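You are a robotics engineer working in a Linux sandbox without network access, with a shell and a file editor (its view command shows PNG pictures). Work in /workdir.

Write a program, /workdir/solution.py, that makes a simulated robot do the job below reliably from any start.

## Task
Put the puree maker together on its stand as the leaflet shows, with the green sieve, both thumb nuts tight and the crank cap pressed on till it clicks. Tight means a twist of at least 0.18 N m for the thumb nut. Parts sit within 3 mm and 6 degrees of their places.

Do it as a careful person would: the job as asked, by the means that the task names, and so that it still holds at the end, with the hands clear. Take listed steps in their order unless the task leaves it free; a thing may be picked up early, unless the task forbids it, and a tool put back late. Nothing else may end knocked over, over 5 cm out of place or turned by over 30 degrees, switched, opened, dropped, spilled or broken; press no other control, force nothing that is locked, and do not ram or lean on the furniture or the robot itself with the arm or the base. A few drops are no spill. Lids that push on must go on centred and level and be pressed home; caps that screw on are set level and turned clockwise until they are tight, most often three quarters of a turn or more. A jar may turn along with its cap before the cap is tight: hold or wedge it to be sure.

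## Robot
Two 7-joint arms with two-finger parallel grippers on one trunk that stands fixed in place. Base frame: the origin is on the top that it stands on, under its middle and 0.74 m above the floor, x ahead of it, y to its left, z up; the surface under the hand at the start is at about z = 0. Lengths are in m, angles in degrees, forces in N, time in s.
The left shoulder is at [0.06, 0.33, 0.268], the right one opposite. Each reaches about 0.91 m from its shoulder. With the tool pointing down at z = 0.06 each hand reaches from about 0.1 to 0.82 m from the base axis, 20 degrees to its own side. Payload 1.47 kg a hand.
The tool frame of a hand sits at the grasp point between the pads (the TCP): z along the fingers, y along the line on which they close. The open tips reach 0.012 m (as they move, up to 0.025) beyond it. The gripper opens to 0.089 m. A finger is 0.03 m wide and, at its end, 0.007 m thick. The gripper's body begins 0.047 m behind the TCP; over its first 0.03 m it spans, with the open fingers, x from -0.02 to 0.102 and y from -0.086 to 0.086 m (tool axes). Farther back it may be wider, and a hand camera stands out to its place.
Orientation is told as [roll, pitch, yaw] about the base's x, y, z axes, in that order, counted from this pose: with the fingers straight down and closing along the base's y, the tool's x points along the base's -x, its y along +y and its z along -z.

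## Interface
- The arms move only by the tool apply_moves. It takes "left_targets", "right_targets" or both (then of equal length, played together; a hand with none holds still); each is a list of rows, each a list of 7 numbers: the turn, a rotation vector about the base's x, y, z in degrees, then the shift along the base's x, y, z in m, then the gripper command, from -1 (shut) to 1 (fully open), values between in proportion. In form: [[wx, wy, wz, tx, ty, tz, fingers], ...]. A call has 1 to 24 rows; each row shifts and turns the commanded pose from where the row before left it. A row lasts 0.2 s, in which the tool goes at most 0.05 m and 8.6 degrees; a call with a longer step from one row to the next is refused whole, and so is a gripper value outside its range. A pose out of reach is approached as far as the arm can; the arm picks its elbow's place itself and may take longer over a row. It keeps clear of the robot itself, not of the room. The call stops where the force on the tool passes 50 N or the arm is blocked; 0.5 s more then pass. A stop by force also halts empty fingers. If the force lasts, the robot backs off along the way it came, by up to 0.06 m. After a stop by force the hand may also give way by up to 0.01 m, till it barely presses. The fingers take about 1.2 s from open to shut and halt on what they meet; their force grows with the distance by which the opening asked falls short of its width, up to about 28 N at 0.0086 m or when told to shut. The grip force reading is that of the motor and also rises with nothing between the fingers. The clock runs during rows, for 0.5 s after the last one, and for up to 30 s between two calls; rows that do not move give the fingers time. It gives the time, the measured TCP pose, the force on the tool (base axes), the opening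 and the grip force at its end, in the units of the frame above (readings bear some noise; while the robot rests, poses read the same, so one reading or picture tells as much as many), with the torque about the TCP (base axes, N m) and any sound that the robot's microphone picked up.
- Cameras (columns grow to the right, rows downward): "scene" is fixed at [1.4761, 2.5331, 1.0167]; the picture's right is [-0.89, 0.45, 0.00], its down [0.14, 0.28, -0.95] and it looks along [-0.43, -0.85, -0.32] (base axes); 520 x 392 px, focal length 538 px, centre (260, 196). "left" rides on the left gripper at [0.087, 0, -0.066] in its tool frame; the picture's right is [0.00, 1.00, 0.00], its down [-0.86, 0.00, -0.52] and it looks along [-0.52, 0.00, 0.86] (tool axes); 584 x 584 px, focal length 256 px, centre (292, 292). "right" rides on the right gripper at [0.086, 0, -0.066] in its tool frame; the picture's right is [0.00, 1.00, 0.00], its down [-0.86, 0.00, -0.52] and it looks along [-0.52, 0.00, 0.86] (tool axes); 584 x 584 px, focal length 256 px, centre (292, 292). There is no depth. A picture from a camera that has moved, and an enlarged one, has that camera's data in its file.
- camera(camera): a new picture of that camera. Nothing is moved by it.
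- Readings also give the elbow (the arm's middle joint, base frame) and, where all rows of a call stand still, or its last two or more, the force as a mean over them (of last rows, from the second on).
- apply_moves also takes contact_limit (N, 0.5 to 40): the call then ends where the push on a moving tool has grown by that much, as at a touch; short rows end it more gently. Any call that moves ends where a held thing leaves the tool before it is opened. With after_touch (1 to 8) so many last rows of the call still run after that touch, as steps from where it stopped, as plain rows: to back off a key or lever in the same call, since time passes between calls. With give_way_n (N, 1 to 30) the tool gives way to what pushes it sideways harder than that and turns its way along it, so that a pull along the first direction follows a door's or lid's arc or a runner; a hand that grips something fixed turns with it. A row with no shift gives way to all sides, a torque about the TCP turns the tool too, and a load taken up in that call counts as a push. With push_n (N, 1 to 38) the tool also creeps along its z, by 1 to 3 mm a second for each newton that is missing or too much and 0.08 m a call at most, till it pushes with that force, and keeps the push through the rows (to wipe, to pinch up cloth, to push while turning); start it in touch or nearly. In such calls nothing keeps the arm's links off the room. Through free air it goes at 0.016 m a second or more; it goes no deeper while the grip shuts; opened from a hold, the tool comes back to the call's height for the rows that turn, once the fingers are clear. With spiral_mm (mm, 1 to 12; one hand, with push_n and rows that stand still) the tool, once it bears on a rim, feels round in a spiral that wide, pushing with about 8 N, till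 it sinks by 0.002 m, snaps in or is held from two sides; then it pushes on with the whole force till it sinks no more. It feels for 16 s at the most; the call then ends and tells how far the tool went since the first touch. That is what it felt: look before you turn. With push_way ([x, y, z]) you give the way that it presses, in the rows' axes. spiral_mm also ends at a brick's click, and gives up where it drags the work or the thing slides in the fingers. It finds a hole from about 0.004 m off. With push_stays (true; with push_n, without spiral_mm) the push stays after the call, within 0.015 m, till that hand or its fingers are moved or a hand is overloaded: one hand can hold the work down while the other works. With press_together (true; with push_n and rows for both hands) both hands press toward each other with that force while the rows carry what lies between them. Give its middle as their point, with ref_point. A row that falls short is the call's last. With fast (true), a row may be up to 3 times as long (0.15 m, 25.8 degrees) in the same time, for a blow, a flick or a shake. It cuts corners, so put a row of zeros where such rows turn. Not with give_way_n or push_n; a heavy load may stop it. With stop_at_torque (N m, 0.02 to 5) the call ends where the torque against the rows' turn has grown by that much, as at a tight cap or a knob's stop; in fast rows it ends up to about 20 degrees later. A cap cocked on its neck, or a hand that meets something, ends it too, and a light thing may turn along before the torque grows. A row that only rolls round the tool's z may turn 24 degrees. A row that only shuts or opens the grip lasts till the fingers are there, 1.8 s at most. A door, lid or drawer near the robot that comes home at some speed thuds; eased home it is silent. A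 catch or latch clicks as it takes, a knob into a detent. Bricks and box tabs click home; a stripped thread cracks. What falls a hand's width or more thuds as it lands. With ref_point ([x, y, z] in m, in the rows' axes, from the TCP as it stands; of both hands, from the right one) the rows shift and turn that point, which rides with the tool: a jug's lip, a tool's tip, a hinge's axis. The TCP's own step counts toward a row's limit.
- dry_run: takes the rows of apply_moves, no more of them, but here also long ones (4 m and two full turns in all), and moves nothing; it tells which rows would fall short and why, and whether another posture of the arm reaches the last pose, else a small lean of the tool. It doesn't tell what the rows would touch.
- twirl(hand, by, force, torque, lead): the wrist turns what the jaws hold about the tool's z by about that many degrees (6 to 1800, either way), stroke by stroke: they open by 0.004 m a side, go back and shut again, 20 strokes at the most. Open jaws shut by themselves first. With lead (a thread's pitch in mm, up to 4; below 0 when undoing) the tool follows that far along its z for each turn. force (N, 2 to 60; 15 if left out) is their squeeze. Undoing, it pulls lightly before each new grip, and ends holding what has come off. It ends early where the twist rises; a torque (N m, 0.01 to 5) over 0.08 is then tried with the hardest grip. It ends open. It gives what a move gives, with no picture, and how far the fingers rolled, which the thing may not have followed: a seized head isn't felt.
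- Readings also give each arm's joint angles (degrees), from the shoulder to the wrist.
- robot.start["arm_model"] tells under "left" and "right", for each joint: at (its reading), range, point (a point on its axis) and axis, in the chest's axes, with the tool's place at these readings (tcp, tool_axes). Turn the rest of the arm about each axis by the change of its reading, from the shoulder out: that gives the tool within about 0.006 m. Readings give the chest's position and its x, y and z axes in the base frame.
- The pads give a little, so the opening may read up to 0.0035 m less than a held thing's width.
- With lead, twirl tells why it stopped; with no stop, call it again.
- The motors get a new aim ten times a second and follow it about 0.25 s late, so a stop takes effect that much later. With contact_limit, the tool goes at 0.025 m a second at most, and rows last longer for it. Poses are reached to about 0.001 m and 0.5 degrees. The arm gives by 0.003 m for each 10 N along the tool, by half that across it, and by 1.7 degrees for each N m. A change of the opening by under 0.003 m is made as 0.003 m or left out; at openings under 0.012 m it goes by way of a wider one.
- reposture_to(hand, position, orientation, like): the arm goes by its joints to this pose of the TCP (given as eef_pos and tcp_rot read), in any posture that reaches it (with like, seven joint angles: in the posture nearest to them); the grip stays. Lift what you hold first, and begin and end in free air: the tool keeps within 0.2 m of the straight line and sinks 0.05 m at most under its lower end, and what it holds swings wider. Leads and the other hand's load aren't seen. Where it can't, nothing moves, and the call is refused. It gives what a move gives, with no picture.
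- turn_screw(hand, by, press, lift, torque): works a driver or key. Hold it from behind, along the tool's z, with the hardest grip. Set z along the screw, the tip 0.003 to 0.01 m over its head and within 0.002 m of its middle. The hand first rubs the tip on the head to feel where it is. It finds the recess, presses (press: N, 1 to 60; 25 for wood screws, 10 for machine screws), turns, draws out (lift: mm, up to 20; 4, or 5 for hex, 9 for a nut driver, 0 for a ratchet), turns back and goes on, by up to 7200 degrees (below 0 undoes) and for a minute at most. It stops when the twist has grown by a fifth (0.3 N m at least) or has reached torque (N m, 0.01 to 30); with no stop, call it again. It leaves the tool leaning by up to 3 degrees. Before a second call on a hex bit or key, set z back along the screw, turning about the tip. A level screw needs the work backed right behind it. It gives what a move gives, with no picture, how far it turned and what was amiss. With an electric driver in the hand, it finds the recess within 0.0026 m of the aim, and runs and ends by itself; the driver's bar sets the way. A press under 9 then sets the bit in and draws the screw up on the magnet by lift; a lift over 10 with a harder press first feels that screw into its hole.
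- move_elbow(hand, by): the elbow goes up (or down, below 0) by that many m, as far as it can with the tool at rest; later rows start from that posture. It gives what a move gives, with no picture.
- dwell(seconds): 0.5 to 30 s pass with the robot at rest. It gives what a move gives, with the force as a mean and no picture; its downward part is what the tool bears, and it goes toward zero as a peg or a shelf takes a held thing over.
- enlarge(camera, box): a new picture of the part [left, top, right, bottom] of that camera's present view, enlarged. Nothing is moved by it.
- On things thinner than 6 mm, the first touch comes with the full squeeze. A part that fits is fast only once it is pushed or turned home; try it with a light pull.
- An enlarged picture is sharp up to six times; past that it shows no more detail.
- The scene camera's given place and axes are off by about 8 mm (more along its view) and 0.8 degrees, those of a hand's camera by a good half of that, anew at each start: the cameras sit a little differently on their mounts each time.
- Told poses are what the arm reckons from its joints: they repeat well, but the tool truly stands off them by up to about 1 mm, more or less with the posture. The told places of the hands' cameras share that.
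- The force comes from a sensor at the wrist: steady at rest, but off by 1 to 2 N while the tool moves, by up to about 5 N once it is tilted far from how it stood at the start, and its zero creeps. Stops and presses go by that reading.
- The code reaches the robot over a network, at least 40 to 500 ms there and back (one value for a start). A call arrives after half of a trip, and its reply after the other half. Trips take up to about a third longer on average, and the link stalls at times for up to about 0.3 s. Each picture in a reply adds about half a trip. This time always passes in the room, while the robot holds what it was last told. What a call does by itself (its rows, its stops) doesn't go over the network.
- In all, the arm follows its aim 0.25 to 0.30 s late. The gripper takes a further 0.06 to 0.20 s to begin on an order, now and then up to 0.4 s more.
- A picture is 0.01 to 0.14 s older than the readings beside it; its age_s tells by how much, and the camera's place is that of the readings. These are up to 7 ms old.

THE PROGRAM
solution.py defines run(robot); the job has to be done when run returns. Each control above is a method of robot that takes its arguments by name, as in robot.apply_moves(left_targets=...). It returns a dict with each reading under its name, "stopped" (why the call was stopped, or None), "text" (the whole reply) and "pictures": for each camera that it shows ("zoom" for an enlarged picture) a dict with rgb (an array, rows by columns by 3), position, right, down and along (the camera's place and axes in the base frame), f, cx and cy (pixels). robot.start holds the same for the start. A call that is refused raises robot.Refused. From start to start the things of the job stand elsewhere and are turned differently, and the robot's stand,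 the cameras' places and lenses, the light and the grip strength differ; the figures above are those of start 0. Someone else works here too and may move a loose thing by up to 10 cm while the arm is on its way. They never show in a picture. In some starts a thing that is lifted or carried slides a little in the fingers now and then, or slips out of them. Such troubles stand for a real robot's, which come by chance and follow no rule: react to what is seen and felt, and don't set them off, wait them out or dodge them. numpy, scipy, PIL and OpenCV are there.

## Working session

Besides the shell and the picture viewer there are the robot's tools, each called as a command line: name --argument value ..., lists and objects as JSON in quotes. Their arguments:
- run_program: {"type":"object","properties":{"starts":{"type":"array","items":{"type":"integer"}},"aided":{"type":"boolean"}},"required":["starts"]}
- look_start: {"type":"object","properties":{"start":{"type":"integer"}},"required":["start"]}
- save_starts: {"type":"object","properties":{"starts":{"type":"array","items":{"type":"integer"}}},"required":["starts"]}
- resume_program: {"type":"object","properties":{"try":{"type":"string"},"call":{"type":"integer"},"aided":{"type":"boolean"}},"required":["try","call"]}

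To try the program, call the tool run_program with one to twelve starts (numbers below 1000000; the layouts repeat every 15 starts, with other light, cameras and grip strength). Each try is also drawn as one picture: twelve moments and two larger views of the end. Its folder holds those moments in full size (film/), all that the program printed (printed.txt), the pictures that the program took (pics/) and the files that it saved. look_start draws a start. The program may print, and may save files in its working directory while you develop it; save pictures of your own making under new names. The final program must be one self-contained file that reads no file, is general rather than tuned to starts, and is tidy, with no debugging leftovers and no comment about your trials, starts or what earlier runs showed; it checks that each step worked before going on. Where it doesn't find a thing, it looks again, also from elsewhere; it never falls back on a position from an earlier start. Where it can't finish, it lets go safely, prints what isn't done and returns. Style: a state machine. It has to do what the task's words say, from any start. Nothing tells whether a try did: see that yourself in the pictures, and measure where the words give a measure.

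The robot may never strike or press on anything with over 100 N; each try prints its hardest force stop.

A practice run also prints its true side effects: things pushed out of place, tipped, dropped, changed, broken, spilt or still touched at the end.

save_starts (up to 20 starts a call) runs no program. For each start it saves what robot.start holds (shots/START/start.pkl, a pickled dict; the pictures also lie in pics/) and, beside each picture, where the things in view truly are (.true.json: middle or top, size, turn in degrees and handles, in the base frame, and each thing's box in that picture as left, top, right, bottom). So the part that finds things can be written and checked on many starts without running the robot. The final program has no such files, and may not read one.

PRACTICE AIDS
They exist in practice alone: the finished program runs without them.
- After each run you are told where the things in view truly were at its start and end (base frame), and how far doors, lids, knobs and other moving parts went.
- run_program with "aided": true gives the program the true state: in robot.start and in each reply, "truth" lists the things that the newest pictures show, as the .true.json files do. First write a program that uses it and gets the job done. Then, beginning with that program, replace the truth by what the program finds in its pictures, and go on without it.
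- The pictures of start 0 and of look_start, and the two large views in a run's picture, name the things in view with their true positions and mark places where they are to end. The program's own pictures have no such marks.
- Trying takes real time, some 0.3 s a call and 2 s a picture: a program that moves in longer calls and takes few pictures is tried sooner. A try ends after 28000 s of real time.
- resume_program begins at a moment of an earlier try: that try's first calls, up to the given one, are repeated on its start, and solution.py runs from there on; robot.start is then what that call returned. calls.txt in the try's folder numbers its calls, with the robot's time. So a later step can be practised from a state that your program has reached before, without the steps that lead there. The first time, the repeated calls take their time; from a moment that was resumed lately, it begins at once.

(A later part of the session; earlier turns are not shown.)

```bash
cd /workdir && cat src/g_plan.py
```

```text
# ---------------------------------------------------------------- planning

ALOFT, HOVER, LIFT, BACK_OFF = 0.36, 0.09, 0.03, 0.06
HARD = 25  # A plan that costs more is a last resort.
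ROUND = tuple(range(0, 360, 15))
LIKENESS = (1, 1, 1, 1, 1, 1, 0.3)  # How much each joint counts when postures are compared.
BULK = np.array([[(0.03, -0.016, 0), (0.103, 0.016, -0.053)],
                 [(-0.056, -0.045, 0), (0.0, 0.045, -0.078)],
                 [(-0.05, -0.055, 0), (0.05, 0.055, -0.15)]])


@dataclass
class Grasp:
    """The tool's pose in a part's frame, the width that the fingers read there, and a cost.

    A rough grasp is taken without measuring, and only serves to lay the part down again.
    """
    tool: Pose
    width: float
    cost: float
    rough: bool = False

    @property
    def opening(self):
        return min(self.width + 0.018, FULL_OPENING)


def rim_grasps(radius, z, slope, ways, leans=(0,)):
    """Grasps on a sloping wall, with the fingertips at that radius and height."""
    wall = Pose((radius, 0, z), turn(1, rad(slope)))
    return [Grasp(Pose(R=turn(2, rad(way))) @ wall @ Pose(R=turn(0, rad(lean)))
                  @ tool_at(tip_depth(0.005) * UP, rad(side)), 0.005, abs(lean) / 10)
            for way in ways for side in (90, -90) for lean in leans]


def pinch_grasps(width, z, yaws, offsets=(0,), leans=(0,)):
    """Grasps from above with the fingertips at height z, leaning about the closing line."""
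    return [Grasp(Pose((x, 0, z + 0.015 * abs(np.sin(rad(lean)))), turn(2, rad(yaw)) @ turn(1, rad(lean)))
                  @ tool_at(tip_depth(width) * UP, 0), width, abs(lean) / 10)
            for yaw in yaws for x in offsets for lean in leans]


def fallen_grasps(rest, waist):
    """Grasps that close along the line about which a part has tipped over, the pads just clear of the table.

    They lean so that they still reach down when the part is turned back.
    """
    x, z, width = waist
    grip = rest.pose((x, 0, z))
    for lean, yaw in rad([(30, 180), (45, 180), (60, 0)]):
        aside = min(0, (grip[2] - 0.0015 - 0.005 * np.cos(lean)) / np.sin(lean) - 0.015)
        if aside > -0.017:
            tool = Pose(grip, turn(1, lean)) @ tool_at((aside, 0, tip_depth(width) - 0.005), yaw)
            yield Grasp(rest.pose.inverse() @ tool, width, 0, rough=True)


def any_grasps(thing):
    """Grasps from all sides on any narrow bit of a part, however it lies."""
    skin, tip = thing.skin, tip_depth(0.02) * UP
    middle = Pose((skin.min(0) + skin.max(0)) * (0.5, 0.5, 0) + max(0, skin[:, 2].min() - PLATE_TOP) * UP)
    for z in np.arange(0.002, skin[:, 2].max() - middle.p[2] - 0.006, PLATE_TOP / 2):
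        for grasp in pinch_grasps(0.02, z, ROUND, np.arange(-0.042, 0.043, 0.007), range(-60, 31, 15)):
            tool = middle @ grasp.tool
            x, y, depth = (tool.inverse()(skin) - tip).T
            between, beside = y[(abs(x) < 0.011) & (depth < -0.005)], y[(abs(x) < 0.02) & (depth < 0.003)]
            bite = len(between) / len(skin)
            if bite > 0.07 and np.ptp(beside) < min(np.ptp(between) + 0.004, 0.034):
                tool, width = tool @ Pose((0, (beside.min() + beside.max()) / 2, 0)), np.ptp(beside)
                if clearance(tool, width + 0.018, skin) > 0.004:
                    yield Grasp(thing.pose.inverse() @ tool, width, grasp.cost + 6 * ramp(bite, 0.2, 0.07), rough=True)


@dataclass
class Step:
    """How one part is taken and where it belongs.

    x, z and yaws (degrees) give its place on the stand.  It can first touch at the height `entry`
    above that place, and slides down by itself to the height `rest`.
    The spare grasps only serve to take it out of a tight spot; a step without yaws does only that.
    If it has fallen over it is taken by its waist (x, z and width) and turned back by so many degrees at a time;
    where there is no room for that, it is first moved, maybe by one of the grasps on its foot.
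    """
    name: str
    x: float
    z: float
    yaws: tuple
    entry: float
    rest: float
    grasps: list
    spare: list
    waist: tuple
    back: float = 90
    foot: list = field(default_factory=list)

    def places(self, stand):
        return [stand @ Pose.level(self.x, 0, self.z, yaw) for yaw in rad(self.yaws)]


LEANS = (-24, -13, 13, 24)
ANY_LEAN = (0, *LEANS)
FLATS = np.arange(16) * 22.5
BETWEEN_EARS, BESIDE_EARS = (75, 90, 105, 255, 270, 285), (45, 60, 120, 135, 225, 240, 300, 315)
STEPS = [
    Step("bowl", 0, 0.012, ROUND, 0.008, 0,
         rim_grasps(0.0458, 0.034, 9, ROUND), rim_grasps(0.0458, 0.034, 9, ROUND, (-18, 18)), (0, 0.006, 0.076), 125),
    Step("hopper", 0, 0.0675, (0, 180), 0.032, 0,
         rim_grasps(0.053, 0.0345, 29, BETWEEN_EARS), rim_grasps(0.053, 0.0345, 29, BESIDE_EARS),
         (-POST, 0.047, 0.026), 120, rim_grasps(0.0385, 0.012, 180, ROUND)),
    Step("green sieve", 0, 0.0705, ROUND, 0.014, 0,
         pinch_grasps(0.013, 0.005, ROUND, leans=ANY_LEAN), [], (0, 0, 0.082), 105),
    Step("paddle", 0, 0.0735, (0, 120, 240), 0.016, 0,
         pinch_grasps(0.011, 0.036, ROUND, leans=ANY_LEAN), [], (0, 0.058, 0.011)),
    Step("bridge bar", 0, 0.1175, (0, 180), 0.045, 0,
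         pinch_grasps(0.016, 0.0015, (0, 180), (-0.031, 0.031)),
         pinch_grasps(0.016, 0.0015, (0, 180), (-0.031, 0.031), LEANS)
         + pinch_grasps(0.016, 0.0015, (0, 180), (-0.055, 0.055), ANY_LEAN), (-0.037, 0.0035, 0.016), 120),
    *(Step(which + " thumb nut", x, 0.1255, ROUND, 0.018, 0.0075,
           pinch_grasps(0.0275, 0.004, FLATS), pinch_grasps(0.0275, 0.004, FLATS, leans=LEANS), (0, 0.009, 0.0275))
      for which, x in zip(("first", "second"), ENDS)),
    Step("crank", 0, 0.1375, (-60,), 0.025, 0,
         pinch_grasps(0.0245, 0.002, (0, 180)),
         pinch_grasps(0.0245, 0.002, (0, 180), leans=LEANS) + pinch_grasps(0.02, 0.018, ROUND, (0.052,), ANY_LEAN),
         (0.052, 0.031, 0.02)),
    Step("crank cap", 0, 0.1495, ROUND, 0.013, 0.005,
         pinch_grasps(0.023, 0.004, ROUND), pinch_grasps(0.023, 0.004, ROUND, leans=LEANS), (0, 0.009, 0.023))]


def hand_boxes(width):
    """The hand and all that lies behind it, as boxes in the tool frame."""
    boxes = np.concatenate([gripper_boxes(width), BULK])
    boxes[:, 0, 2] = -0.3
    return boxes


def clearance(tool, width, points):
    """The least distance from the hand to points it could touch."""
    boxes = hand_boxes(width)
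    lowest = tool(boxes[0, 1] * (CUBE * (2, 2, 0) - (1, 1, -1)))[:, 2].min()
    points = points[(points[:, 2] > lowest - 0.001) & (norm(points[:, :2] - tool.p[:2]) < 0.25)]
    local = tool.inverse()(points).T
    x, y, z = (np.maximum(0, np.maximum(low[:, None] - along, along - high[:, None]))
               for along, low, high in zip(local, boxes[:, 0].T, boxes[:, 1].T))
    return np.sqrt((x * x + y * y + z * z).min(initial=0.01))


def crowding(tool, width, points):
    """A cost for little room round the hand, infinite where it would not fit."""
    room = clearance(tool, width, points)
    return np.inf if room < 0.003 else 16 * max(0, 1 - room / 0.018) ** 3


def hidden(thing, eye, points):
    """The share of a thing that others, given by points on them, hide from an eye."""
    targets = thing.cloud[::len(thing.cloud) // 10, None]
    points = points[(points[:, 2] > 0.03) & (norm(points[:, :2] - thing.middle[:2]) < 0.15)]
    offsets, rays = points - targets, unit(eye - targets)
    along = (offsets * rays).sum(2, keepdims=True).clip(0.01)
    return np.mean((norm(offsets - along * rays) < 0.006).any(1))


def posture_for(hand, pose, like=None):
    """The best joint angles for a pose and their cost; near the given ones, if any."""
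    arm = hand.arm
    q = arm.postures(pose)
    q = q[abs(q[:, 4]) < rad(100)]
    if not len(q):
        return None, np.inf
    elbow, wrist = arm.forward(q)[:2]
    cost = arm.strain(q) + 30 * np.maximum(0, 0.33 - elbow[:, 2])
    limbs = np.r_[np.linspace(elbow, wrist, 6), np.linspace(wrist, pose((0, 0, -0.25)), 3)][..., :2]
    for column, radius in (((0, 0), 0.08), (arm.shoulder[:2] * (1, -1), 0.13)):
        cost += 10 * np.maximum(0, 1 - (norm(limbs - column).min(0) - radius) / 0.05) ** 2
    wrist_line = pose(np.linspace(-0.06, -0.3, 9)[:, None] * UP)
    cost += 10 * ramp(norm(wrist_line - arm.shoulder * (1, -1, 1)).min(), 0.195, 0.17) ** 2
    if like is not None:
        cost += (np.maximum(0, abs(q - like) - rad([15, 60, 15, 70, 30, 60, 20])) ** 2).sum(1) * 4
    return q[cost.argmin()], cost.min()


def aloft(hand, pose):
    """A pose high above the given one, drawn in or out to where the arm is at ease."""
    out = (pose.p - hand.arm.shoulder) * (1, 1, 0)
    return pose.shifted(unit(out) * min(0, 0.6 - norm(out))).at_height(ALOFT)


def backed(tool, distance):
    return tool.shifted(-distance * tool.R[:, 2])


@dataclass
class Plan:
    """A hand, its grasp, the part's goal (aside, or on the stand), and the postures on the way."""
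    cost: float
    hand: Hand
    grasp: Grasp
    goal: Pose
    aside: bool
    pick: np.ndarray
    place: np.ndarray
    stage: np.ndarray = None


def hard(plan):
    return plan is None or plan.cost > HARD


class Planner:
    """Finds the best way to bring a part to its place, or else a step nearer to it."""

    def __init__(self, step, scene, hands):
        self.step, self.scene, self.hands, self.thing = step, scene, hands, scene[step.name]
        self.points, self.known = scene.obstacles(but=self.thing), {}
        self.tree = cKDTree(self.points)

    def best(self):
        """The best plan, or None; the more roundabout kinds are only tried where there is no easy one."""
        step, skin = self.step, self.thing.skin
        if self.thing.askew:
            grasps = [replace(grasp, rough=True) for grasp in step.grasps + step.spare]
            direct = [*self.settings_aside(grasps), *(self.rightings() if self.thing.rest.tip > 70 else ())]
            easy, roundabout = 12 if skin[:, 2].min() > 2 * PLATE_TOP else HARD, self.shiftings()
        elif np.mean(skin[:, 2] < self.scene.floor(skin) - 0.003) > 0.07 and (plan := self.best_shifting()):
            return plan  # It lies half on the stand's plate.
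        elif self.thing.rest.tip:
            direct, easy, roundabout = list(self.rightings()), 7, self.shiftings()
        else:
            direct = [plan for hand in self.hands for plan in self.plans(
                hand, step.grasps, [(place, 0) for place in step.places(hand.stand)], False)]
            easy, roundabout = 7, self.settings_aside(step.grasps + step.spare)
        return self.first_of(plan for plan in direct if plan.cost < easy) or self.first_of(chain(direct, roundabout))

    def best_shifting(self):
        return self.first_of(self.shiftings())

    def first_of(self, plans):
        """The cheapest of the plans whose grasp can be reached from high above."""
        for plan in sorted(plans, key=lambda plan: plan.cost):
            hover = backed(self.thing.pose @ plan.grasp.tool, HOVER)
            stage = aloft(plan.hand, hover)
            plan.stage, cost = posture_for(plan.hand, stage, plan.pick)
            if cost < 20 and all(clearance(hover.toward(stage, share), plan.grasp.opening, self.points) > 0.003
                                 for share in np.linspace(0, 1, 8)):
                return plan
        return None

    def fouls(self, tool, grasp):
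        """Whether the hand would sink into the floor, or close on another thing as well."""
        corners = tool(np.concatenate([low + CUBE * (high - low) for low, high in hand_boxes(grasp.opening)]))
        return (corners[:, 2] < self.scene.floor(corners) - 0.001).any() or clearance(tool, 0, self.points) < 0.001

    def rate(self, hand, part, grasp, rise):
        """The posture for a grasp on the part in some pose, and its cost."""
        tool = part @ grasp.tool
        key = (hand.side, grasp.rough, *np.round(tool.p, 3), *np.round(tool.R, 2).ravel())
            room = np.inf if grasp.rough and self.fouls(tool, grasp) else crowding(tool, grasp.opening, self.points)
            q, cost = posture_for(hand, tool) if room < np.inf else (None, np.inf)
            if q is not None:
                cost += room + posture_for(hand, backed(tool, HOVER).shifted(rise * UP), q)[1] / 2
                cost += sum(5 * ramp(deg(abs(q - other) * LIKENESS).max(), 40, 10) for other in hand.shunned)
                if grasp.rough:
                    forearm = hand.arm.limbs(q)[13:-3]
                    gap = (self.tree.query(forearm[:, :3])[0] - forearm[:, 3]).min()
                    cost += 10 * ramp(gap, 0.07, 0.045) if gap > 0.045 else np.inf
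            self.known[key] = q, cost

    def picks(self, hand, grasps):
        for grasp in grasps:
            q, cost = self.rate(hand, self.thing.pose, grasp, 0.08)
            if cost < np.inf:
                eye = backed(self.thing.pose @ grasp.tool, HOVER)(hand.lens.p)
                yield cost + grasp.cost + 12 * hidden(self.thing, eye, self.points), q, grasp

    def plans(self, hand, grasps, goals, aside=True):
        """Plans with the best of the grasps, for goals given with the cost of what is left to do from there."""
        for pick_cost, pick, grasp in sorted(self.picks(hand, grasps), key=lambda item: item[0])[:8 if aside else 40]:
            for goal, cost in goals:
                place, place_cost = self.rate(hand, goal, grasp, 0)
                if cost + place_cost < np.inf:
                    cost += pick_cost + place_cost + 0.15 * abs(place - pick).sum()
                    yield Plan(cost, hand, grasp, goal, aside, pick, place)

    def settings_aside(self, grasps):
        """Plans that stand the part in the open, with the cost of bringing it to its place from there."""
        def least(hand, poses, grasp):
            return min((self.rate(hand, pose, grasp, 0)[1] for pose in poses), default=0)

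        ways = [(hand, grasp, 4.5 + grasp.cost + least(hand, self.step.places(hand.stand), grasp))
                for hand, grasp in product(self.hands, self.step.grasps)]
        spots = [(spot, min(HARD, *(cost + least(hand, [spot], grasp) for hand, grasp, cost in ways)))
                 for spot in self.scene.free_spots(self.thing, 6)]
        for hand in self.hands:
            yield from self.plans(hand, grasps, spots)

    def open_ground(self, back):
        """Free places for the part, turned back by so many degrees, and the cost of righting it from there."""
        rest, waist = self.thing.rest, self.step.waist
        after = self.thing.shape.rest(rest.tip - back, rest.roll)
        then = list(product(self.hands, fallen_grasps(after, waist))) if after.tip > 70 else ()
        goals = [spot @ after.pose for spot in self.scene.free_spots(self.thing, 12)]
        return [(goal, min((6 + self.rate(hand, goal, grasp, 0.08)[1] for hand, grasp in then), default=0)
                 + 6 * (after.tip == 180)) for goal in goals]

    def rightings(self):
        """Plans that turn a fallen part back, onto its side or so far that it drops upright."""
        rest, goals = self.thing.rest, self.open_ground(self.step.back)
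        rolls = self.thing.shape.twins if rest.tip == 180 else [Pose()]
        for hand, grasp, roll in product(self.hands, fallen_grasps(rest, self.step.waist), rolls):
            if not self.thing.askew or clearance(self.thing.pose @ grasp.tool, grasp.opening, self.thing.skin) > 0.002:
                drops = [(goal.shifted(0.015 * UP) @ roll.inverse(), cost) for goal, cost in goals]
                yield from self.plans(hand, [replace(grasp, tool=roll @ grasp.tool)], drops)

    def shiftings(self):
        """Plans that take the part anyhow and lay it in the open as it lies."""
        grasps = [*any_grasps(self.thing), *(replace(grasp, rough=True) for grasp in self.step.foot)]
        goals = self.open_ground(0)
        for hand in self.hands:
            yield from self.plans(hand, grasps, goals)


def early_steps(scene, hands):
    """Steps that set aside the parts which, even if a little nearer to the stand, would get hard to take."""
    def cost(step, scene):
        planner = Planner(step, scene, hands)
        if hard(plan := planner.best()):
            plan = planner.best_shifting() or plan
        return plan.cost + HARD * plan.grasp.rough if plan else 100

    later, steps = copy(scene), []
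    later.things = [copy(thing) for thing in scene.things]
    for step in STEPS:
        aside, thing = replace(step, yaws=()), later[step.name]
        if thing.pose:
            thing.pose = thing.pose.shifted(0.008 * unit(scene.stand.pose.p - thing.pose.p))
            if (delayed := cost(step, later)) > 9 and cost(aside, scene) < delayed - 1.5:
                steps.append(aside)
        thing.pose = step.places(scene.stand.pose)[0]
    return steps


def carry_paths(plan, start, end, held, shape, points):
    """Ways for the tool from above start to above end that keep hand and part clear, low ones first.

    A thumb nut has no business above the open hopper, so it goes round that if it can.
    """
    shares, levels = np.linspace(0, 1, 49), np.arange(LIFT, 0.33, 0.02)
    _, _, swept, frames = plan.hand.arm.forward(plan.pick + shares[:, None] * (plan.place - plan.pick))
    swing = np.unwrap([Pose(R=frame @ frames[0].T).yaw for frame in frames])[-1]
    swing += wrap(Pose(R=end.R @ start.R.T).yaw - swing)
    line = start.p + shares[:, None] * (end.p - start.p)
    bow = swept - swept[0] - shares[:, None] * (swept[-1] - swept[0])
    tracks = [(line + bow, 0), (line, 0)]
    if shape is NUT:
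        across = np.sin(np.pi * shares)[:, None] * unit(np.cross(UP, end.p - start.p))
        tracks += [(line + side * across, abs(side) / 2) for side in (-0.04, 0.04, -0.08, 0.08, -0.12, 0.12)]
        tracks = [(track, cost + np.mean(norm((track - plan.hand.stand.p)[:, :2]) < 0.074)) for track, cost in tracks]
    under = start.p[2] - (start @ held).p[2]
    trees = [cKDTree(points[points[:, 2] > level - 0.02, :2]) for level in levels]

    def least_height(tool):
        margin = min(0.02, *(0.008 + 0.3 * norm((tool.p - other.p)[:2]) for other in (start, end)))
        part = (tool @ held)(shape.cloud)[:, :2]
        return next((z for z, tree in zip(levels + under, trees) if tree.query(part)[0].min() > margin
                     and clearance(tool.at_height(z), plan.grasp.width, points) > margin), ALOFT)

    ways = []
    for (track, cost), turns in product(tracks, (shares, ramp(shares, 0.4, 1), ramp(shares, 0, 0.6))):
        tools = [Pose(p, turn(2, swing * share) @ start.R) for p, share in zip(track, turns)]
        need = np.array([least_height(tool) for tool in tools])
        need[[0, -1]] = np.maximum(need[[0, -1]], (start.p[2], end.p[2]))
        need = np.array([need[max(i - 4, 0):i + 5].max() for i in range(0, len(tools), 4)])
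        heights = np.minimum(np.maximum.accumulate(need), np.maximum.accumulate(need[::-1])[::-1])
        ways.append((round(cost + heights.mean() + heights.max(), 2), heights, tools[::4]))
    for floor, (_, heights, tools) in product((0, 0.14, 0.24), sorted(ways, key=lambda way: way[0])):
        yield [tool.at_height(max(z, floor)) for tool, z in zip(tools, heights)]


def viewpoints(thing, scene, hands):
    """Hands and postures for a slanting look at a thing from up to three sides."""
    points, choices = scene.obstacles(but=thing), []
    for hand, way, spin in product(hands, rad(ROUND[::2]), rad([0, -40, 40])):
        tool = tool_at((*thing.middle[:2] - 0.14 * np.array([np.cos(way), np.sin(way)]), ALOFT), way + spin)
        q, cost = posture_for(hand, tool)
        if cost < 10:
            choices.append((cost + abs(spin) + 30 * hidden(thing, tool(hand.lens.p), points), way, hand, q))
    choices.sort(key=lambda choice: choice[0])
    chosen = []
    for apart, (cost, way, hand, q) in product(rad([80, 50]), choices):
        if len(chosen) < 3 and cost < choices[0][0] + 12 and all(abs(wrap(way - other[0])) > apart for other in chosen):
            chosen.append((way, hand, q))
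    return sorted(((hand, q) for _, hand, q in chosen), key=lambda choice: choice[0].side)
```

```bash
cd /workdir && cat src/h_job.py
```

```text
# ---------------------------------------------------------------- the job

IN_HAND = (0.0007, 0.0005, 0.0004, 0.006, 0.012, 0.008, 0.03)
SLID = (0.0008, 0.0005, 0.0015, 0.008, 0.03, 0.01, 0.03)
ON_STAND = (0.002, 0.002, 0.001, 0.01, 0.01, 0.05)
FINE = (0.004, 0.002, 0.001, 0.0005)
LEAST_QUALITY = {PADDLE: 0.3, BAR: 0.4}  # On the stand, other parts hide or match many of their edges.
RIM_HELD, PLAY = (BOWL, HOPPER), 3  # These sit so many times less exactly in the fingers, and swing easily.
LOOKOUTS = np.array(list(product((0.2, 0.45), (-0.45, -0.15, 0.15, 0.45), (0,))))
NUT_TORQUE, THREAD_PITCH_MM, CAP_FORCE = 0.3, 1.25, 30
MOST_TRIES = 30


class Trouble(Exception):
    """A step cannot be finished."""


class Job:
    """The state machine: each state is a method that returns the next one, or None at the end."""

    def __init__(self, robot):
        self.robot, self.hands = robot, []
        self.hands += [Hand(robot, side, self.hands) for side in SIDES]
        self.scene = Scene([hand.arm.shoulder[:2] for hand in self.hands])
        self.todo = list(STEPS)
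        self.hand = self.hands[1]
        self.views, self.set_aside = [], []
        self.plan = self.held = None
        self.tries = self.doubts = 0

    def run(self):
        state = self.survey
        try:
            while state:
                state = state()
        except (Trouble, self.robot.Refused) as trouble:
            print(trouble)
            if self.held:
                self.let_go()
        self.park(self.hand)
        missing = [step.name for step in self.todo if step.yaws]
        print("Not done: " + ", ".join(missing) + "." if missing else "The puree maker is assembled.")

    @property
    def step(self):
        return self.todo[0]

    @property
    def thing(self):
        return self.scene[self.step.name]

    def count_try(self, what):
        self.tries += 1
        if self.tries > MOST_TRIES:
            raise Trouble(f"Too many tries at the {what}.")

    # Getting about

    def rise(self, hand):
        """Bring a hand high above the table, sideways too if the other arm is in the way."""
        shifts = np.concatenate([[0 * UP], *(disc(radius, 0.0, sides=8) for radius in (0.05, 0.1))])
        for _ in range(2):
            if hand.pose.p[2] < ALOFT - 0.01:
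                goals = [aloft(hand, hand.pose).shifted(shift) for shift in shifts]
                hand.move(next(filter(hand.can_follow, goals), goals[0]))

    def park(self, hand):
        self.rise(hand)
        return hand.reposture(PARKED[hand.side])

    def travel(self, hand, q):
        """Bring a hand to a posture high above the table, with the other one out of the way."""
        if self.hand is not hand:
            self.park(self.hand)
        self.hand = hand
        self.rise(hand)
        return hand.reposture(q) or self.park(hand) and hand.reposture(q)

    def look_round(self, spot, ways=(0, np.pi), distance=0.0):
        """Views of a spot from above, the camera looking in each of the ways in turn."""
        for way in ways:
            tool = tool_at(spot, way).shifted(-distance * turn(2, way)[:, 0]).at_height(ALOFT)
            q, _, hand = min(((*posture_for(hand, tool), hand) for hand in self.hands),
                             key=lambda choice: choice[1] + (choice[2] is not self.hand))
            if q is not None and self.travel(hand, q):
                yield hand.look()

    def let_go(self):
        """Lower a held part till it bears on something, open the fingers and draw back."""
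        if self.held:
            lowest = (self.hand.pose @ self.held)(self.thing.shape.corners)[:, 2].min()
            self.hand.touch(self.hand.pose.shifted(-(lowest + 0.002) * UP))
        self.open_up()

    def open_up(self):
        self.held = None
        self.hand.set_opening(self.plan.grasp.opening)
        self.hand.move(backed(self.hand.pose, HOVER if self.plan.grasp.rough else BACK_OFF))

    # Measuring

    @property
    def gripping(self):
        grasp, width = self.plan.grasp, self.hand.width
        return 0.0025 < width < grasp.width + 0.01 if grasp.rough else abs(width - grasp.width) < 0.003

    def caught(self):
        """Whether the held part is a nut that withstands a light pull, its thread having caught."""
        hand = self.hand
        if self.thing.shape is not NUT:
            return False
        hand.move(hand.pose.shifted(0.004 * UP))
        pull = -hand.force[2]
        hand.move(hand.pose.shifted(-0.004 * UP))
        note("  pull", pull)
        return pull > 4

    def measure(self, guess, *options):
        """The part's pose near a guess and the quality of that fit, from a close look."""
        shape = self.thing.shape
        return locate(shape, [self.hand.look(guess(shape.cloud))], guess, *options)

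    def measure_held(self):
        """Find how the part sits in the fingers, and give the angle by which it has swung since last measured.

        It counts as slid only where that fits clearly better.
        """
        hand, shape = self.hand, self.thing.shape
        view = hand.look((hand.pose @ self.held)(shape.cloud))
        frame, pads = view.camera.inverse() @ hand.pose, Pose((0, 0, 0.015))
        down, play = unit(-hand.pose.R[2] * (1, 0, 1)), PLAY if shape in RIM_HELD else 1

        def attempt(spread, slide, swing, spin):
            def held(x):
                change = nudge(x[:6] + (*(slide * down), 0, swing, 0))
                return pads @ change @ pads.inverse() @ self.held @ spin @ Pose.level(0, 0, 0, x[6])

            x, quality = fit(shape, [view], lambda x, _: frame @ held(x), play * np.array(spread), FINE)
            return quality - 4 * abs(slide + x[2]) - 0.2 * abs(swing + x[4]), held(x)

        found = [(0.35, self.held)] + [attempt(IN_HAND, 0, 0, spin) for spin in shape.spins]
        if max(score for score, _ in found) < 0.7:
            swings = rad([0, -7, 7, -14, 14] if shape in (BAR, CRANK, *RIM_HELD) else [0])
            starts = product(np.arange(0, 0.016, 0.003), swings, shape.spins)
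            found += [(score - 0.12, held) for score, held in (attempt(SLID, *start) for start in starts)]
        score, held = max(found, key=lambda item: item[0])
        note("  held", hand.width, score, (held.p - self.held.p) * 1000, deg(rotvec(held.R @ self.held.R.T)), len(found))
        swung, self.held = norm(rotvec(held.R @ self.held.R.T)), held
        return swung

    # States: getting to know the table

    def survey(self):
        """Look over the table with both hands and find the stand and the leaflet."""
        scene, self.views = self.scene, []
        self.count_try("stand")
        for hand in self.hands:
            hand.grip = 1.0
            hand.move(hand.pose.at_height(0.42))
        for hand in self.hands:
            views = [hand.look() for way in (60, 5, -50)
                     if self.travel(hand, rad([way * SIDES[hand.side], -55, 0, 133, 0, 71, 0]))]
            hand.balance(views)
            self.views += views
        more = chain.from_iterable(map(self.look_round, LOOKOUTS))
        while not scene.find_stand(self.views):
            self.views.append(next(more, None))
            if self.views[-1] is None:
                raise Trouble("The stand and its leaflet were not found.")
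        return self.calibrate

    def calibrate(self):
        """Calibrate each camera on the stand, and then find the parts in the views of the survey."""
        scene, stand = self.scene, self.scene.stand
        for hand in self.hands[::-1]:
            out = stand.pose.p - hand.arm.shoulder
            poses = [tool_at(stand.pose.p + z * UP, np.arctan2(out[1], out[0]) + np.pi + rad(way))
                     for way, z in ((-120, 0.34), (-120, 0.3), (-40, 0.21), (40, 0.3), (120, 0.21))]
            q, _ = posture_for(hand, poses[0])
            if q is None or not self.travel(hand, q):
                return self.survey
            views = []
            for pose in poses[1:]:
                hand.move(pose)
                views.append(hand.look(stand.pose(STAND.cloud), 0.02))
            if not scene.calibrate(hand, views):
                return self.survey
        scene.update(self.views)
        self.views.clear()
        self.todo[:0], self.tries = early_steps(scene, self.hands), 0
        note("missing", [t.name for t in scene.things if t.pose is None], "early", [s.name for s in self.todo if not s.yaws])
        return self.choose

    def search(self):
        """Look for the part anew: below the hand, then round the stand and all over the table, near places first."""
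        thing, stand = self.thing, self.scene.stand.pose
        thing.pose = thing.rest = None
        self.rise(self.hand)
        self.scene.update([self.hand.look()])
        here, sides = self.hand.pose.p * (1, 1, 0), stand.yaw + rad([90, 180, 270, 0])
        rounds = [(norm(spot - here), spot, self.look_round(spot)) for spot in LOOKOUTS]
        rounds.append((norm(stand.p - here) - 0.1, stand.p, self.look_round(stand.p, sides, 0.1)))
        for _, spot, more in sorted(rounds, key=lambda item: item[0]):
            views = []
            while thing.pose is None and (view := next(more, None)):
                views.append(view)
                self.scene.update([view])
            if thing.pose is None and len(views) > 1:
                thing.pose = self.scene.search_askew(thing, views, spot, 0.15)
            note("  search", len(views), thing.pose and thing.pose.p)
            if thing.pose:
                return self.examine
        raise Trouble(f"The {thing.name} was not found.")

    def examine(self):
        """Look closely from several sides to tell how the part lies, or that it is something else."""
        thing = self.thing
        self.count_try(thing.name)
        views = [hand.look(thing.cloud, 0.035) for hand, q in viewpoints(thing, self.scene, self.hands)
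                 if self.travel(hand, q)]
        if not views:
            raise Trouble(f"The {thing.name} lies out of reach.")
        if self.scene.identify(thing, views):
            return self.choose
        thing.false_spots.append(thing.cloud)
        return self.search

    # States: fetching a part

    def choose(self):
        """Plan how to take the part; where that is hard, set aside a neighbour or draw the part into the open."""
        self.count_try(self.step.name)
        if self.thing.pose is None:
            return self.search
        planner = Planner(self.step, self.scene, self.hands)
        self.plan = planner.best()
        if hard(self.plan):
            if self.step.yaws and self.make_room():
                return self.choose
            self.plan = planner.best_shifting() or self.plan
        if hard(self.plan) and not self.step.yaws:
            return self.next_step
        return self.approach if self.plan else self.search

    def make_room(self):
        """Put first a step that sets aside a neighbour of the part, each at most once; False if there is none."""
        def gap(step):
            other = self.scene[step.name]
            if other is self.thing or other.pose is None or other.mounted or other in self.set_aside:
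                return np.inf
            return norm(other.cloud - self.thing.middle).min()

        for step in sorted(STEPS, key=gap):
            aside = replace(step, yaws=())
            if gap(step) < 0.1 and Planner(aside, self.scene, self.hands).best():
                note("  ROOM", step.name, gap(step))
                self.set_aside.append(self.scene[step.name])
                self.todo.insert(0, aside)
                return True
        return False

    def approach(self):
        """Go to above the part and look whether it and its neighbours still lie as planned for."""
        plan, hand = self.plan, self.plan.hand
        if not (hand is self.hand and abs(hand.q - plan.stage).max() < rad(12) or self.travel(hand, plan.stage)):
            return self.shun(plan.pick)
        hand.set_opening(plan.grasp.opening)
        note(self.step.name.upper(), hand.side, "cost", plan.cost, "FALLEN", deg(self.thing.pose.tilt), deg(plan.goal.tilt), "lean", 180 - deg((self.thing.pose @ plan.grasp.tool).tilt), plan.grasp.width, plan.goal.p, deg(plan.pick).round().astype(int), deg(plan.place).round().astype(int)) if plan.grasp.rough else None
        if plan.grasp.rough:
            return self.relay
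        moved = self.scene.update([hand.look()])
        note(self.step.name.upper(), hand.side, "cost", plan.cost, "aside" * plan.aside, int(plan.grasp.cost * 10), deg(plan.pick).round().astype(int), deg(plan.place).round().astype(int), ["MOVED " + t.name for t in moved])
        return self.choose if moved else self.rehearse

    def shun(self, posture):
        """Try again, if possible in another way."""
        note("  shun", "pick" if posture is self.plan.pick else "place")
        self.plan.hand.shunned.append(posture)
        return self.choose

    def route(self, start, held, lead=()):
        """A way for the held part to above its goal that the arm can follow, and leave again; else None."""
        hand, plan = self.hand, self.plan
        down = plan.goal @ held.inverse()
        end, out = down.shifted((self.entry + 0.012) * UP), backed(down, BACK_OFF)
        paths = carry_paths(plan, start, end, held, self.thing.shape, self.scene.obstacles(but=self.thing))
        return next((path for path in paths if hand.can_follow(*lead, *path, down, out, aloft(hand, out))), None)

    def rehearse(self):
        """Make sure that the arm can go the whole way before it takes the part."""
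        plan = self.plan
        tool = self.thing.pose @ plan.grasp.tool
        lead = backed(tool, HOVER), tool, tool.shifted(LIFT * UP)
        if not self.hand.can_follow(*lead, tool.shifted(0.1 * UP)):
            return self.shun(plan.pick)
        return self.grasp if self.route(lead[-1], plan.grasp.tool.inverse(), lead) else self.shun(plan.place)

    def descend(self, tool):
        """Go down round a part, feeling for anything in the way; True if the hand got there."""
        hand = self.hand
        touched = any(hand.touch(backed(tool, distance)) for distance in (0.01, 0.0))
        if touched and not self.plan.grasp.rough or not hand.near(tool, 0.004, 2):
            note("  blocked", tool.inverse()(hand.pose.p) * 1000, deg(rotvec(hand.pose.R @ tool.R.T)), hand.force)
            hand.shunned.append(self.plan.pick)
            return False
        return True

    def relay(self):
        """Take a part that lies badly, turn it high above the table, lay it down, and see how it lies then."""
        hand, plan = self.hand, self.plan
        tool, goal = self.thing.pose @ plan.grasp.tool, plan.goal @ plan.grasp.tool
        hover = backed(tool, HOVER)
        over, cost = posture_for(hand, aloft(hand, goal).shifted(0.04 * UP), plan.place)
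        if cost > 20:
            return self.shun(plan.place)
        if not (hand.can_follow(hover, tool, hover, aloft(hand, hover)) and hand.move(hover)):
            return self.shun(plan.pick)
        if self.descend(tool):
            hand.set_opening(0)
            note("  TURN", hand.width)
        if self.gripping:
            self.held = plan.grasp.tool.inverse()
            points, out = self.scene.obstacles(but=self.thing), [tool.shifted(z * UP) for z in (0.01, 0.03, 0.06)]
            if any(clearance(pose, hand.width, points) < 0.003 for pose in out) or not hand.can_follow(*out):
                out = [tool.shifted(0.005 * UP), hover]
            if not hand.move(*out, contact_limit=15):
                self.open_up()
                hand.shunned.append(plan.pick)
                return self.search
            self.rise(hand)
            if not self.gripping:
                hand.shunned.append(plan.pick)
                return self.lost
            for q, high, low in ((over, goal.shifted(0.1 * UP), goal.shifted(LIFT * UP)), (plan.stage, hover, tool)):
                if (self.travel(hand, q) and hand.can_follow(high, low, backed(low, HOVER))
                        and hand.move(high) and not hand.touch(low)):
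                    break
                hand.shunned.append(plan.place)
        self.let_go()
        return self.search

    def grasp(self):
        """Measure the part from close by, go down round it and close the fingers."""
        hand, thing, plan = self.hand, self.thing, self.plan
        tool = thing.pose @ plan.grasp.tool
        if not hand.move(backed(tool, HOVER)):
            return self.shun(plan.pick)
        pose, quality = self.measure(thing.pose)
        note("  hover", (pose.p - thing.pose.p)[:2] * 1000, deg(wrap(pose.yaw - thing.pose.yaw)), quality)
        if quality < 0.4:
            self.doubts += 1
            return self.shun(plan.pick) if self.doubts % 2 else self.search
        thing.pose, tool = pose, pose @ plan.grasp.tool
        if self.descend(tool):
            found, quality = self.measure(pose, PLANAR, FINE)
            note("  down", (found.p - pose.p)[:2] * 1000, deg(wrap(found.yaw - pose.yaw)), quality)
            if quality > 0.35 and norm(found.p - pose.p) < 0.004:
                off_centre = tool.R[:, 1] * ((hand.pose.p - tool.p) @ tool.R[:, 1])
                self.held = hand.pose.inverse() @ pose.shifted(off_centre)
                hand.set_opening(0)
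                if self.gripping:
                    return self.lift
                note("  missed", hand.width)
        self.open_up()
        return self.choose

    def lift(self):
        """Lift the part and see that it has come along."""
        self.hand.move(self.hand.pose.shifted(LIFT * UP), step=0.02)
        return self.carry if self.gripping else self.lost

    def carry(self):
        """Bring the part to above its goal."""
        hand = self.hand
        self.measure_held()
        path = self.route(hand.pose, self.held)
        if path:
            hand.move(*path, step=0.03)
        note("  carried", path and hand.near(path[-1], 0.004, 2.5), path and (path[0] @ self.held).p[2], deg(hand.q - self.plan.place).round().astype(int))
        if not self.gripping:
            return self.lost
        return self.seat if path and hand.near(path[-1], 0.01, 5) else self.put_back

    def put_back(self):
        """Bring the part back to where it lay, to take it anew."""
        plan = self.plan
        note("  put back")
        if plan.goal is self.thing.pose:
            raise Trouble(f"The {self.step.name} cannot be brought back.")
        plan.hand.shunned.append(plan.place)
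        self.plan = replace(plan, goal=self.thing.pose, aside=True, pick=self.hand.q, place=plan.pick)
        return self.carry

    def lost(self):
        """The part has left the fingers: feel for it at its place if it was right above that, else look for it."""
        hand, plan = self.hand, self.plan
        print(f"The {self.step.name} slipped out of the fingers.")
        note("  LOST", hand.pose.p, hand.width)
        self.held = None
        hand.set_opening(plan.grasp.opening)
        above = norm((hand.pose.p - (plan.goal @ plan.grasp.tool).p)[:2]) < 0.01
        return self.retake if above and not plan.aside else self.search

    def retake(self):
        """Draw out a part that lies loose at its place, to put it on afresh."""
        hand, plan = self.hand, self.plan
        self.count_try(self.step.name)
        tool = plan.goal.shifted(self.step.rest * UP) @ plan.grasp.tool
        if hand.move(backed(tool, BACK_OFF)):
            hand.touch(tool)
            hand.set_opening(0)
        note("  RETAKE", tool.inverse()(hand.pose.p) * 1000, hand.width)
        if not self.gripping:
            self.open_up()
            return self.search
        self.held = plan.grasp.tool.inverse()
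        if self.caught():
            return self.tighten
        hand.move(hand.pose.shifted((self.entry + 0.012) * UP), step=0.01)
        return self.put_back if self.gripping else self.lost

    # States: putting it on

    @property
    def entry(self):
        return 0.004 if self.plan.aside else self.step.entry

    def seat(self):
        """Lower the part onto its place, feeling round for the way in where it bears too soon."""
        hand, plan, shape, top = self.hand, self.plan, self.thing.shape, self.hand.pose
        rest, gently = (0, False) if plan.aside else (self.step.rest, shape in RIM_HELD)
        for _ in range(3):
            self.measure_held()
            tool = plan.goal.shifted(rest * UP) @ self.held.inverse()
            hand.move(tool.shifted((self.entry - rest + 0.01) * UP), step=0.02)
            hand.sound = None
            if self.gripping:
                hand.touch(tool.shifted(-0.003 * UP), gently)
            note("  touch", (hand.pose.p - tool.p) * 1000, hand.force)
            if not self.gripping:
                return self.lost
            if plan.aside:
                return self.release
            for _ in range(1 + gently):
                if hand.pose.p[2] - tool.p[2] > 0.002:
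                    hand.stay(4, push_n=3 if gently else 10, spiral_mm=3, push_way=[0, 0, -1])
                    hand.touch(hand.pose.at_height(min(hand.pose.p[2], tool.p[2] - 0.003)), gently)
                    note("  SPIRAL", (hand.pose.p - tool.p) * 1000, hand.force)
            down = hand.pose.p[2] - tool.p[2] < 0.003 or self.caught()
            if down and not (gently and self.measure_held() > rad(4)):
                return {NUT: self.tighten, CAP: self.press}.get(shape, self.release)
            hand.move(hand.pose.at_height(tool.p[2] + self.entry - rest), top, step=0.01)
        return self.put_back if self.gripping else self.lost

    def tighten(self):
        """Run the thumb nut down its stud until the twist is reached."""
        hand = self.hand
        self.held = None
        for _ in range(7):
            hand.call("twirl", hand=hand.side, by=1800, force=15, torque=NUT_TORQUE, lead=THREAD_PITCH_MM)
            note("  twirl", (hand.pose.p - (self.plan.goal @ self.plan.grasp.tool).p) * 1000, deg(hand.q[6]), hand.width, hand.force)
            if "rose to the torque" in (hand.reply["stopped"] or ""):
                return self.release
            if hand.width < 0.015:
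                return self.lost
        self.open_up()
        raise Trouble(f"The {self.step.name} does not get tight.")

    def press(self):
        """Press the cap on till it clicks."""
        hand = self.hand
        tool = self.plan.goal @ self.held.inverse()
        hand.stay(12, push_n=CAP_FORCE, push_way=[0, 0, -1])
        note("  press", (hand.pose.p - tool.p) * 1000, hand.force)
        hand.move(hand.pose.shifted(0.0003 * max(hand.force[2], 0) * UP))
        if hand.sound:
            return self.release
        hand.move(hand.pose.at_height(tool.p[2] + self.entry + 0.012), step=0.01)
        self.count_try(self.step.name)
        return self.seat if self.gripping else self.lost

    def release(self):
        """Let go, draw back and check that the part sits where it should, from further sides if need be."""
        hand, plan, thing, shape = self.hand, self.plan, self.thing, self.thing.shape
        self.open_up()
        if plan.aside:
            found, quality = self.measure(plan.goal)
            thing.pose = found if quality > 0.4 else plan.goal
            return self.choose if self.step.yaws else self.next_step
        shape, play = (shape.only(shape.edges[:, 2] > 0.01), PLAY) if shape in RIM_HELD else (shape, 1)
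        views = []
        for spin in rad([0, 70, -70]):
            pose = Pose(hand.pose.p, turn(2, spin) @ (plan.goal @ plan.grasp.tool).R)
            if spin and not (hand.can_follow(pose) and hand.move(pose)):
                continue
            views.append(hand.look(plan.goal(shape.cloud)))
            found, quality = locate(shape, views, plan.goal, play * np.array(ON_STAND), FINE)
            note("  check", plan.goal.inverse()(found.p) * 1000, deg(rotvec(plan.goal.R.T @ found.R)), quality)
            if quality > LEAST_QUALITY.get(shape, 0.5) and norm(found.p - plan.goal.p) < 0.004 and found.tilt < rad(3):
                thing.pose, thing.mounted = plan.goal, True
                return self.next_step
        if thing.shape in (NUT, CAP):
            raise Trouble(f"The {self.step.name} is fast, but not seen in its place.")
        return self.retake

    def next_step(self):
        self.todo.pop(0)
        self.tries = self.doubts = 0
        for hand in self.hands:
            hand.shunned.clear()
        if not self.todo:
            return None
        return self.examine if self.thing.rest.tip else self.choose


def run(robot):
    Job(robot).run()
```

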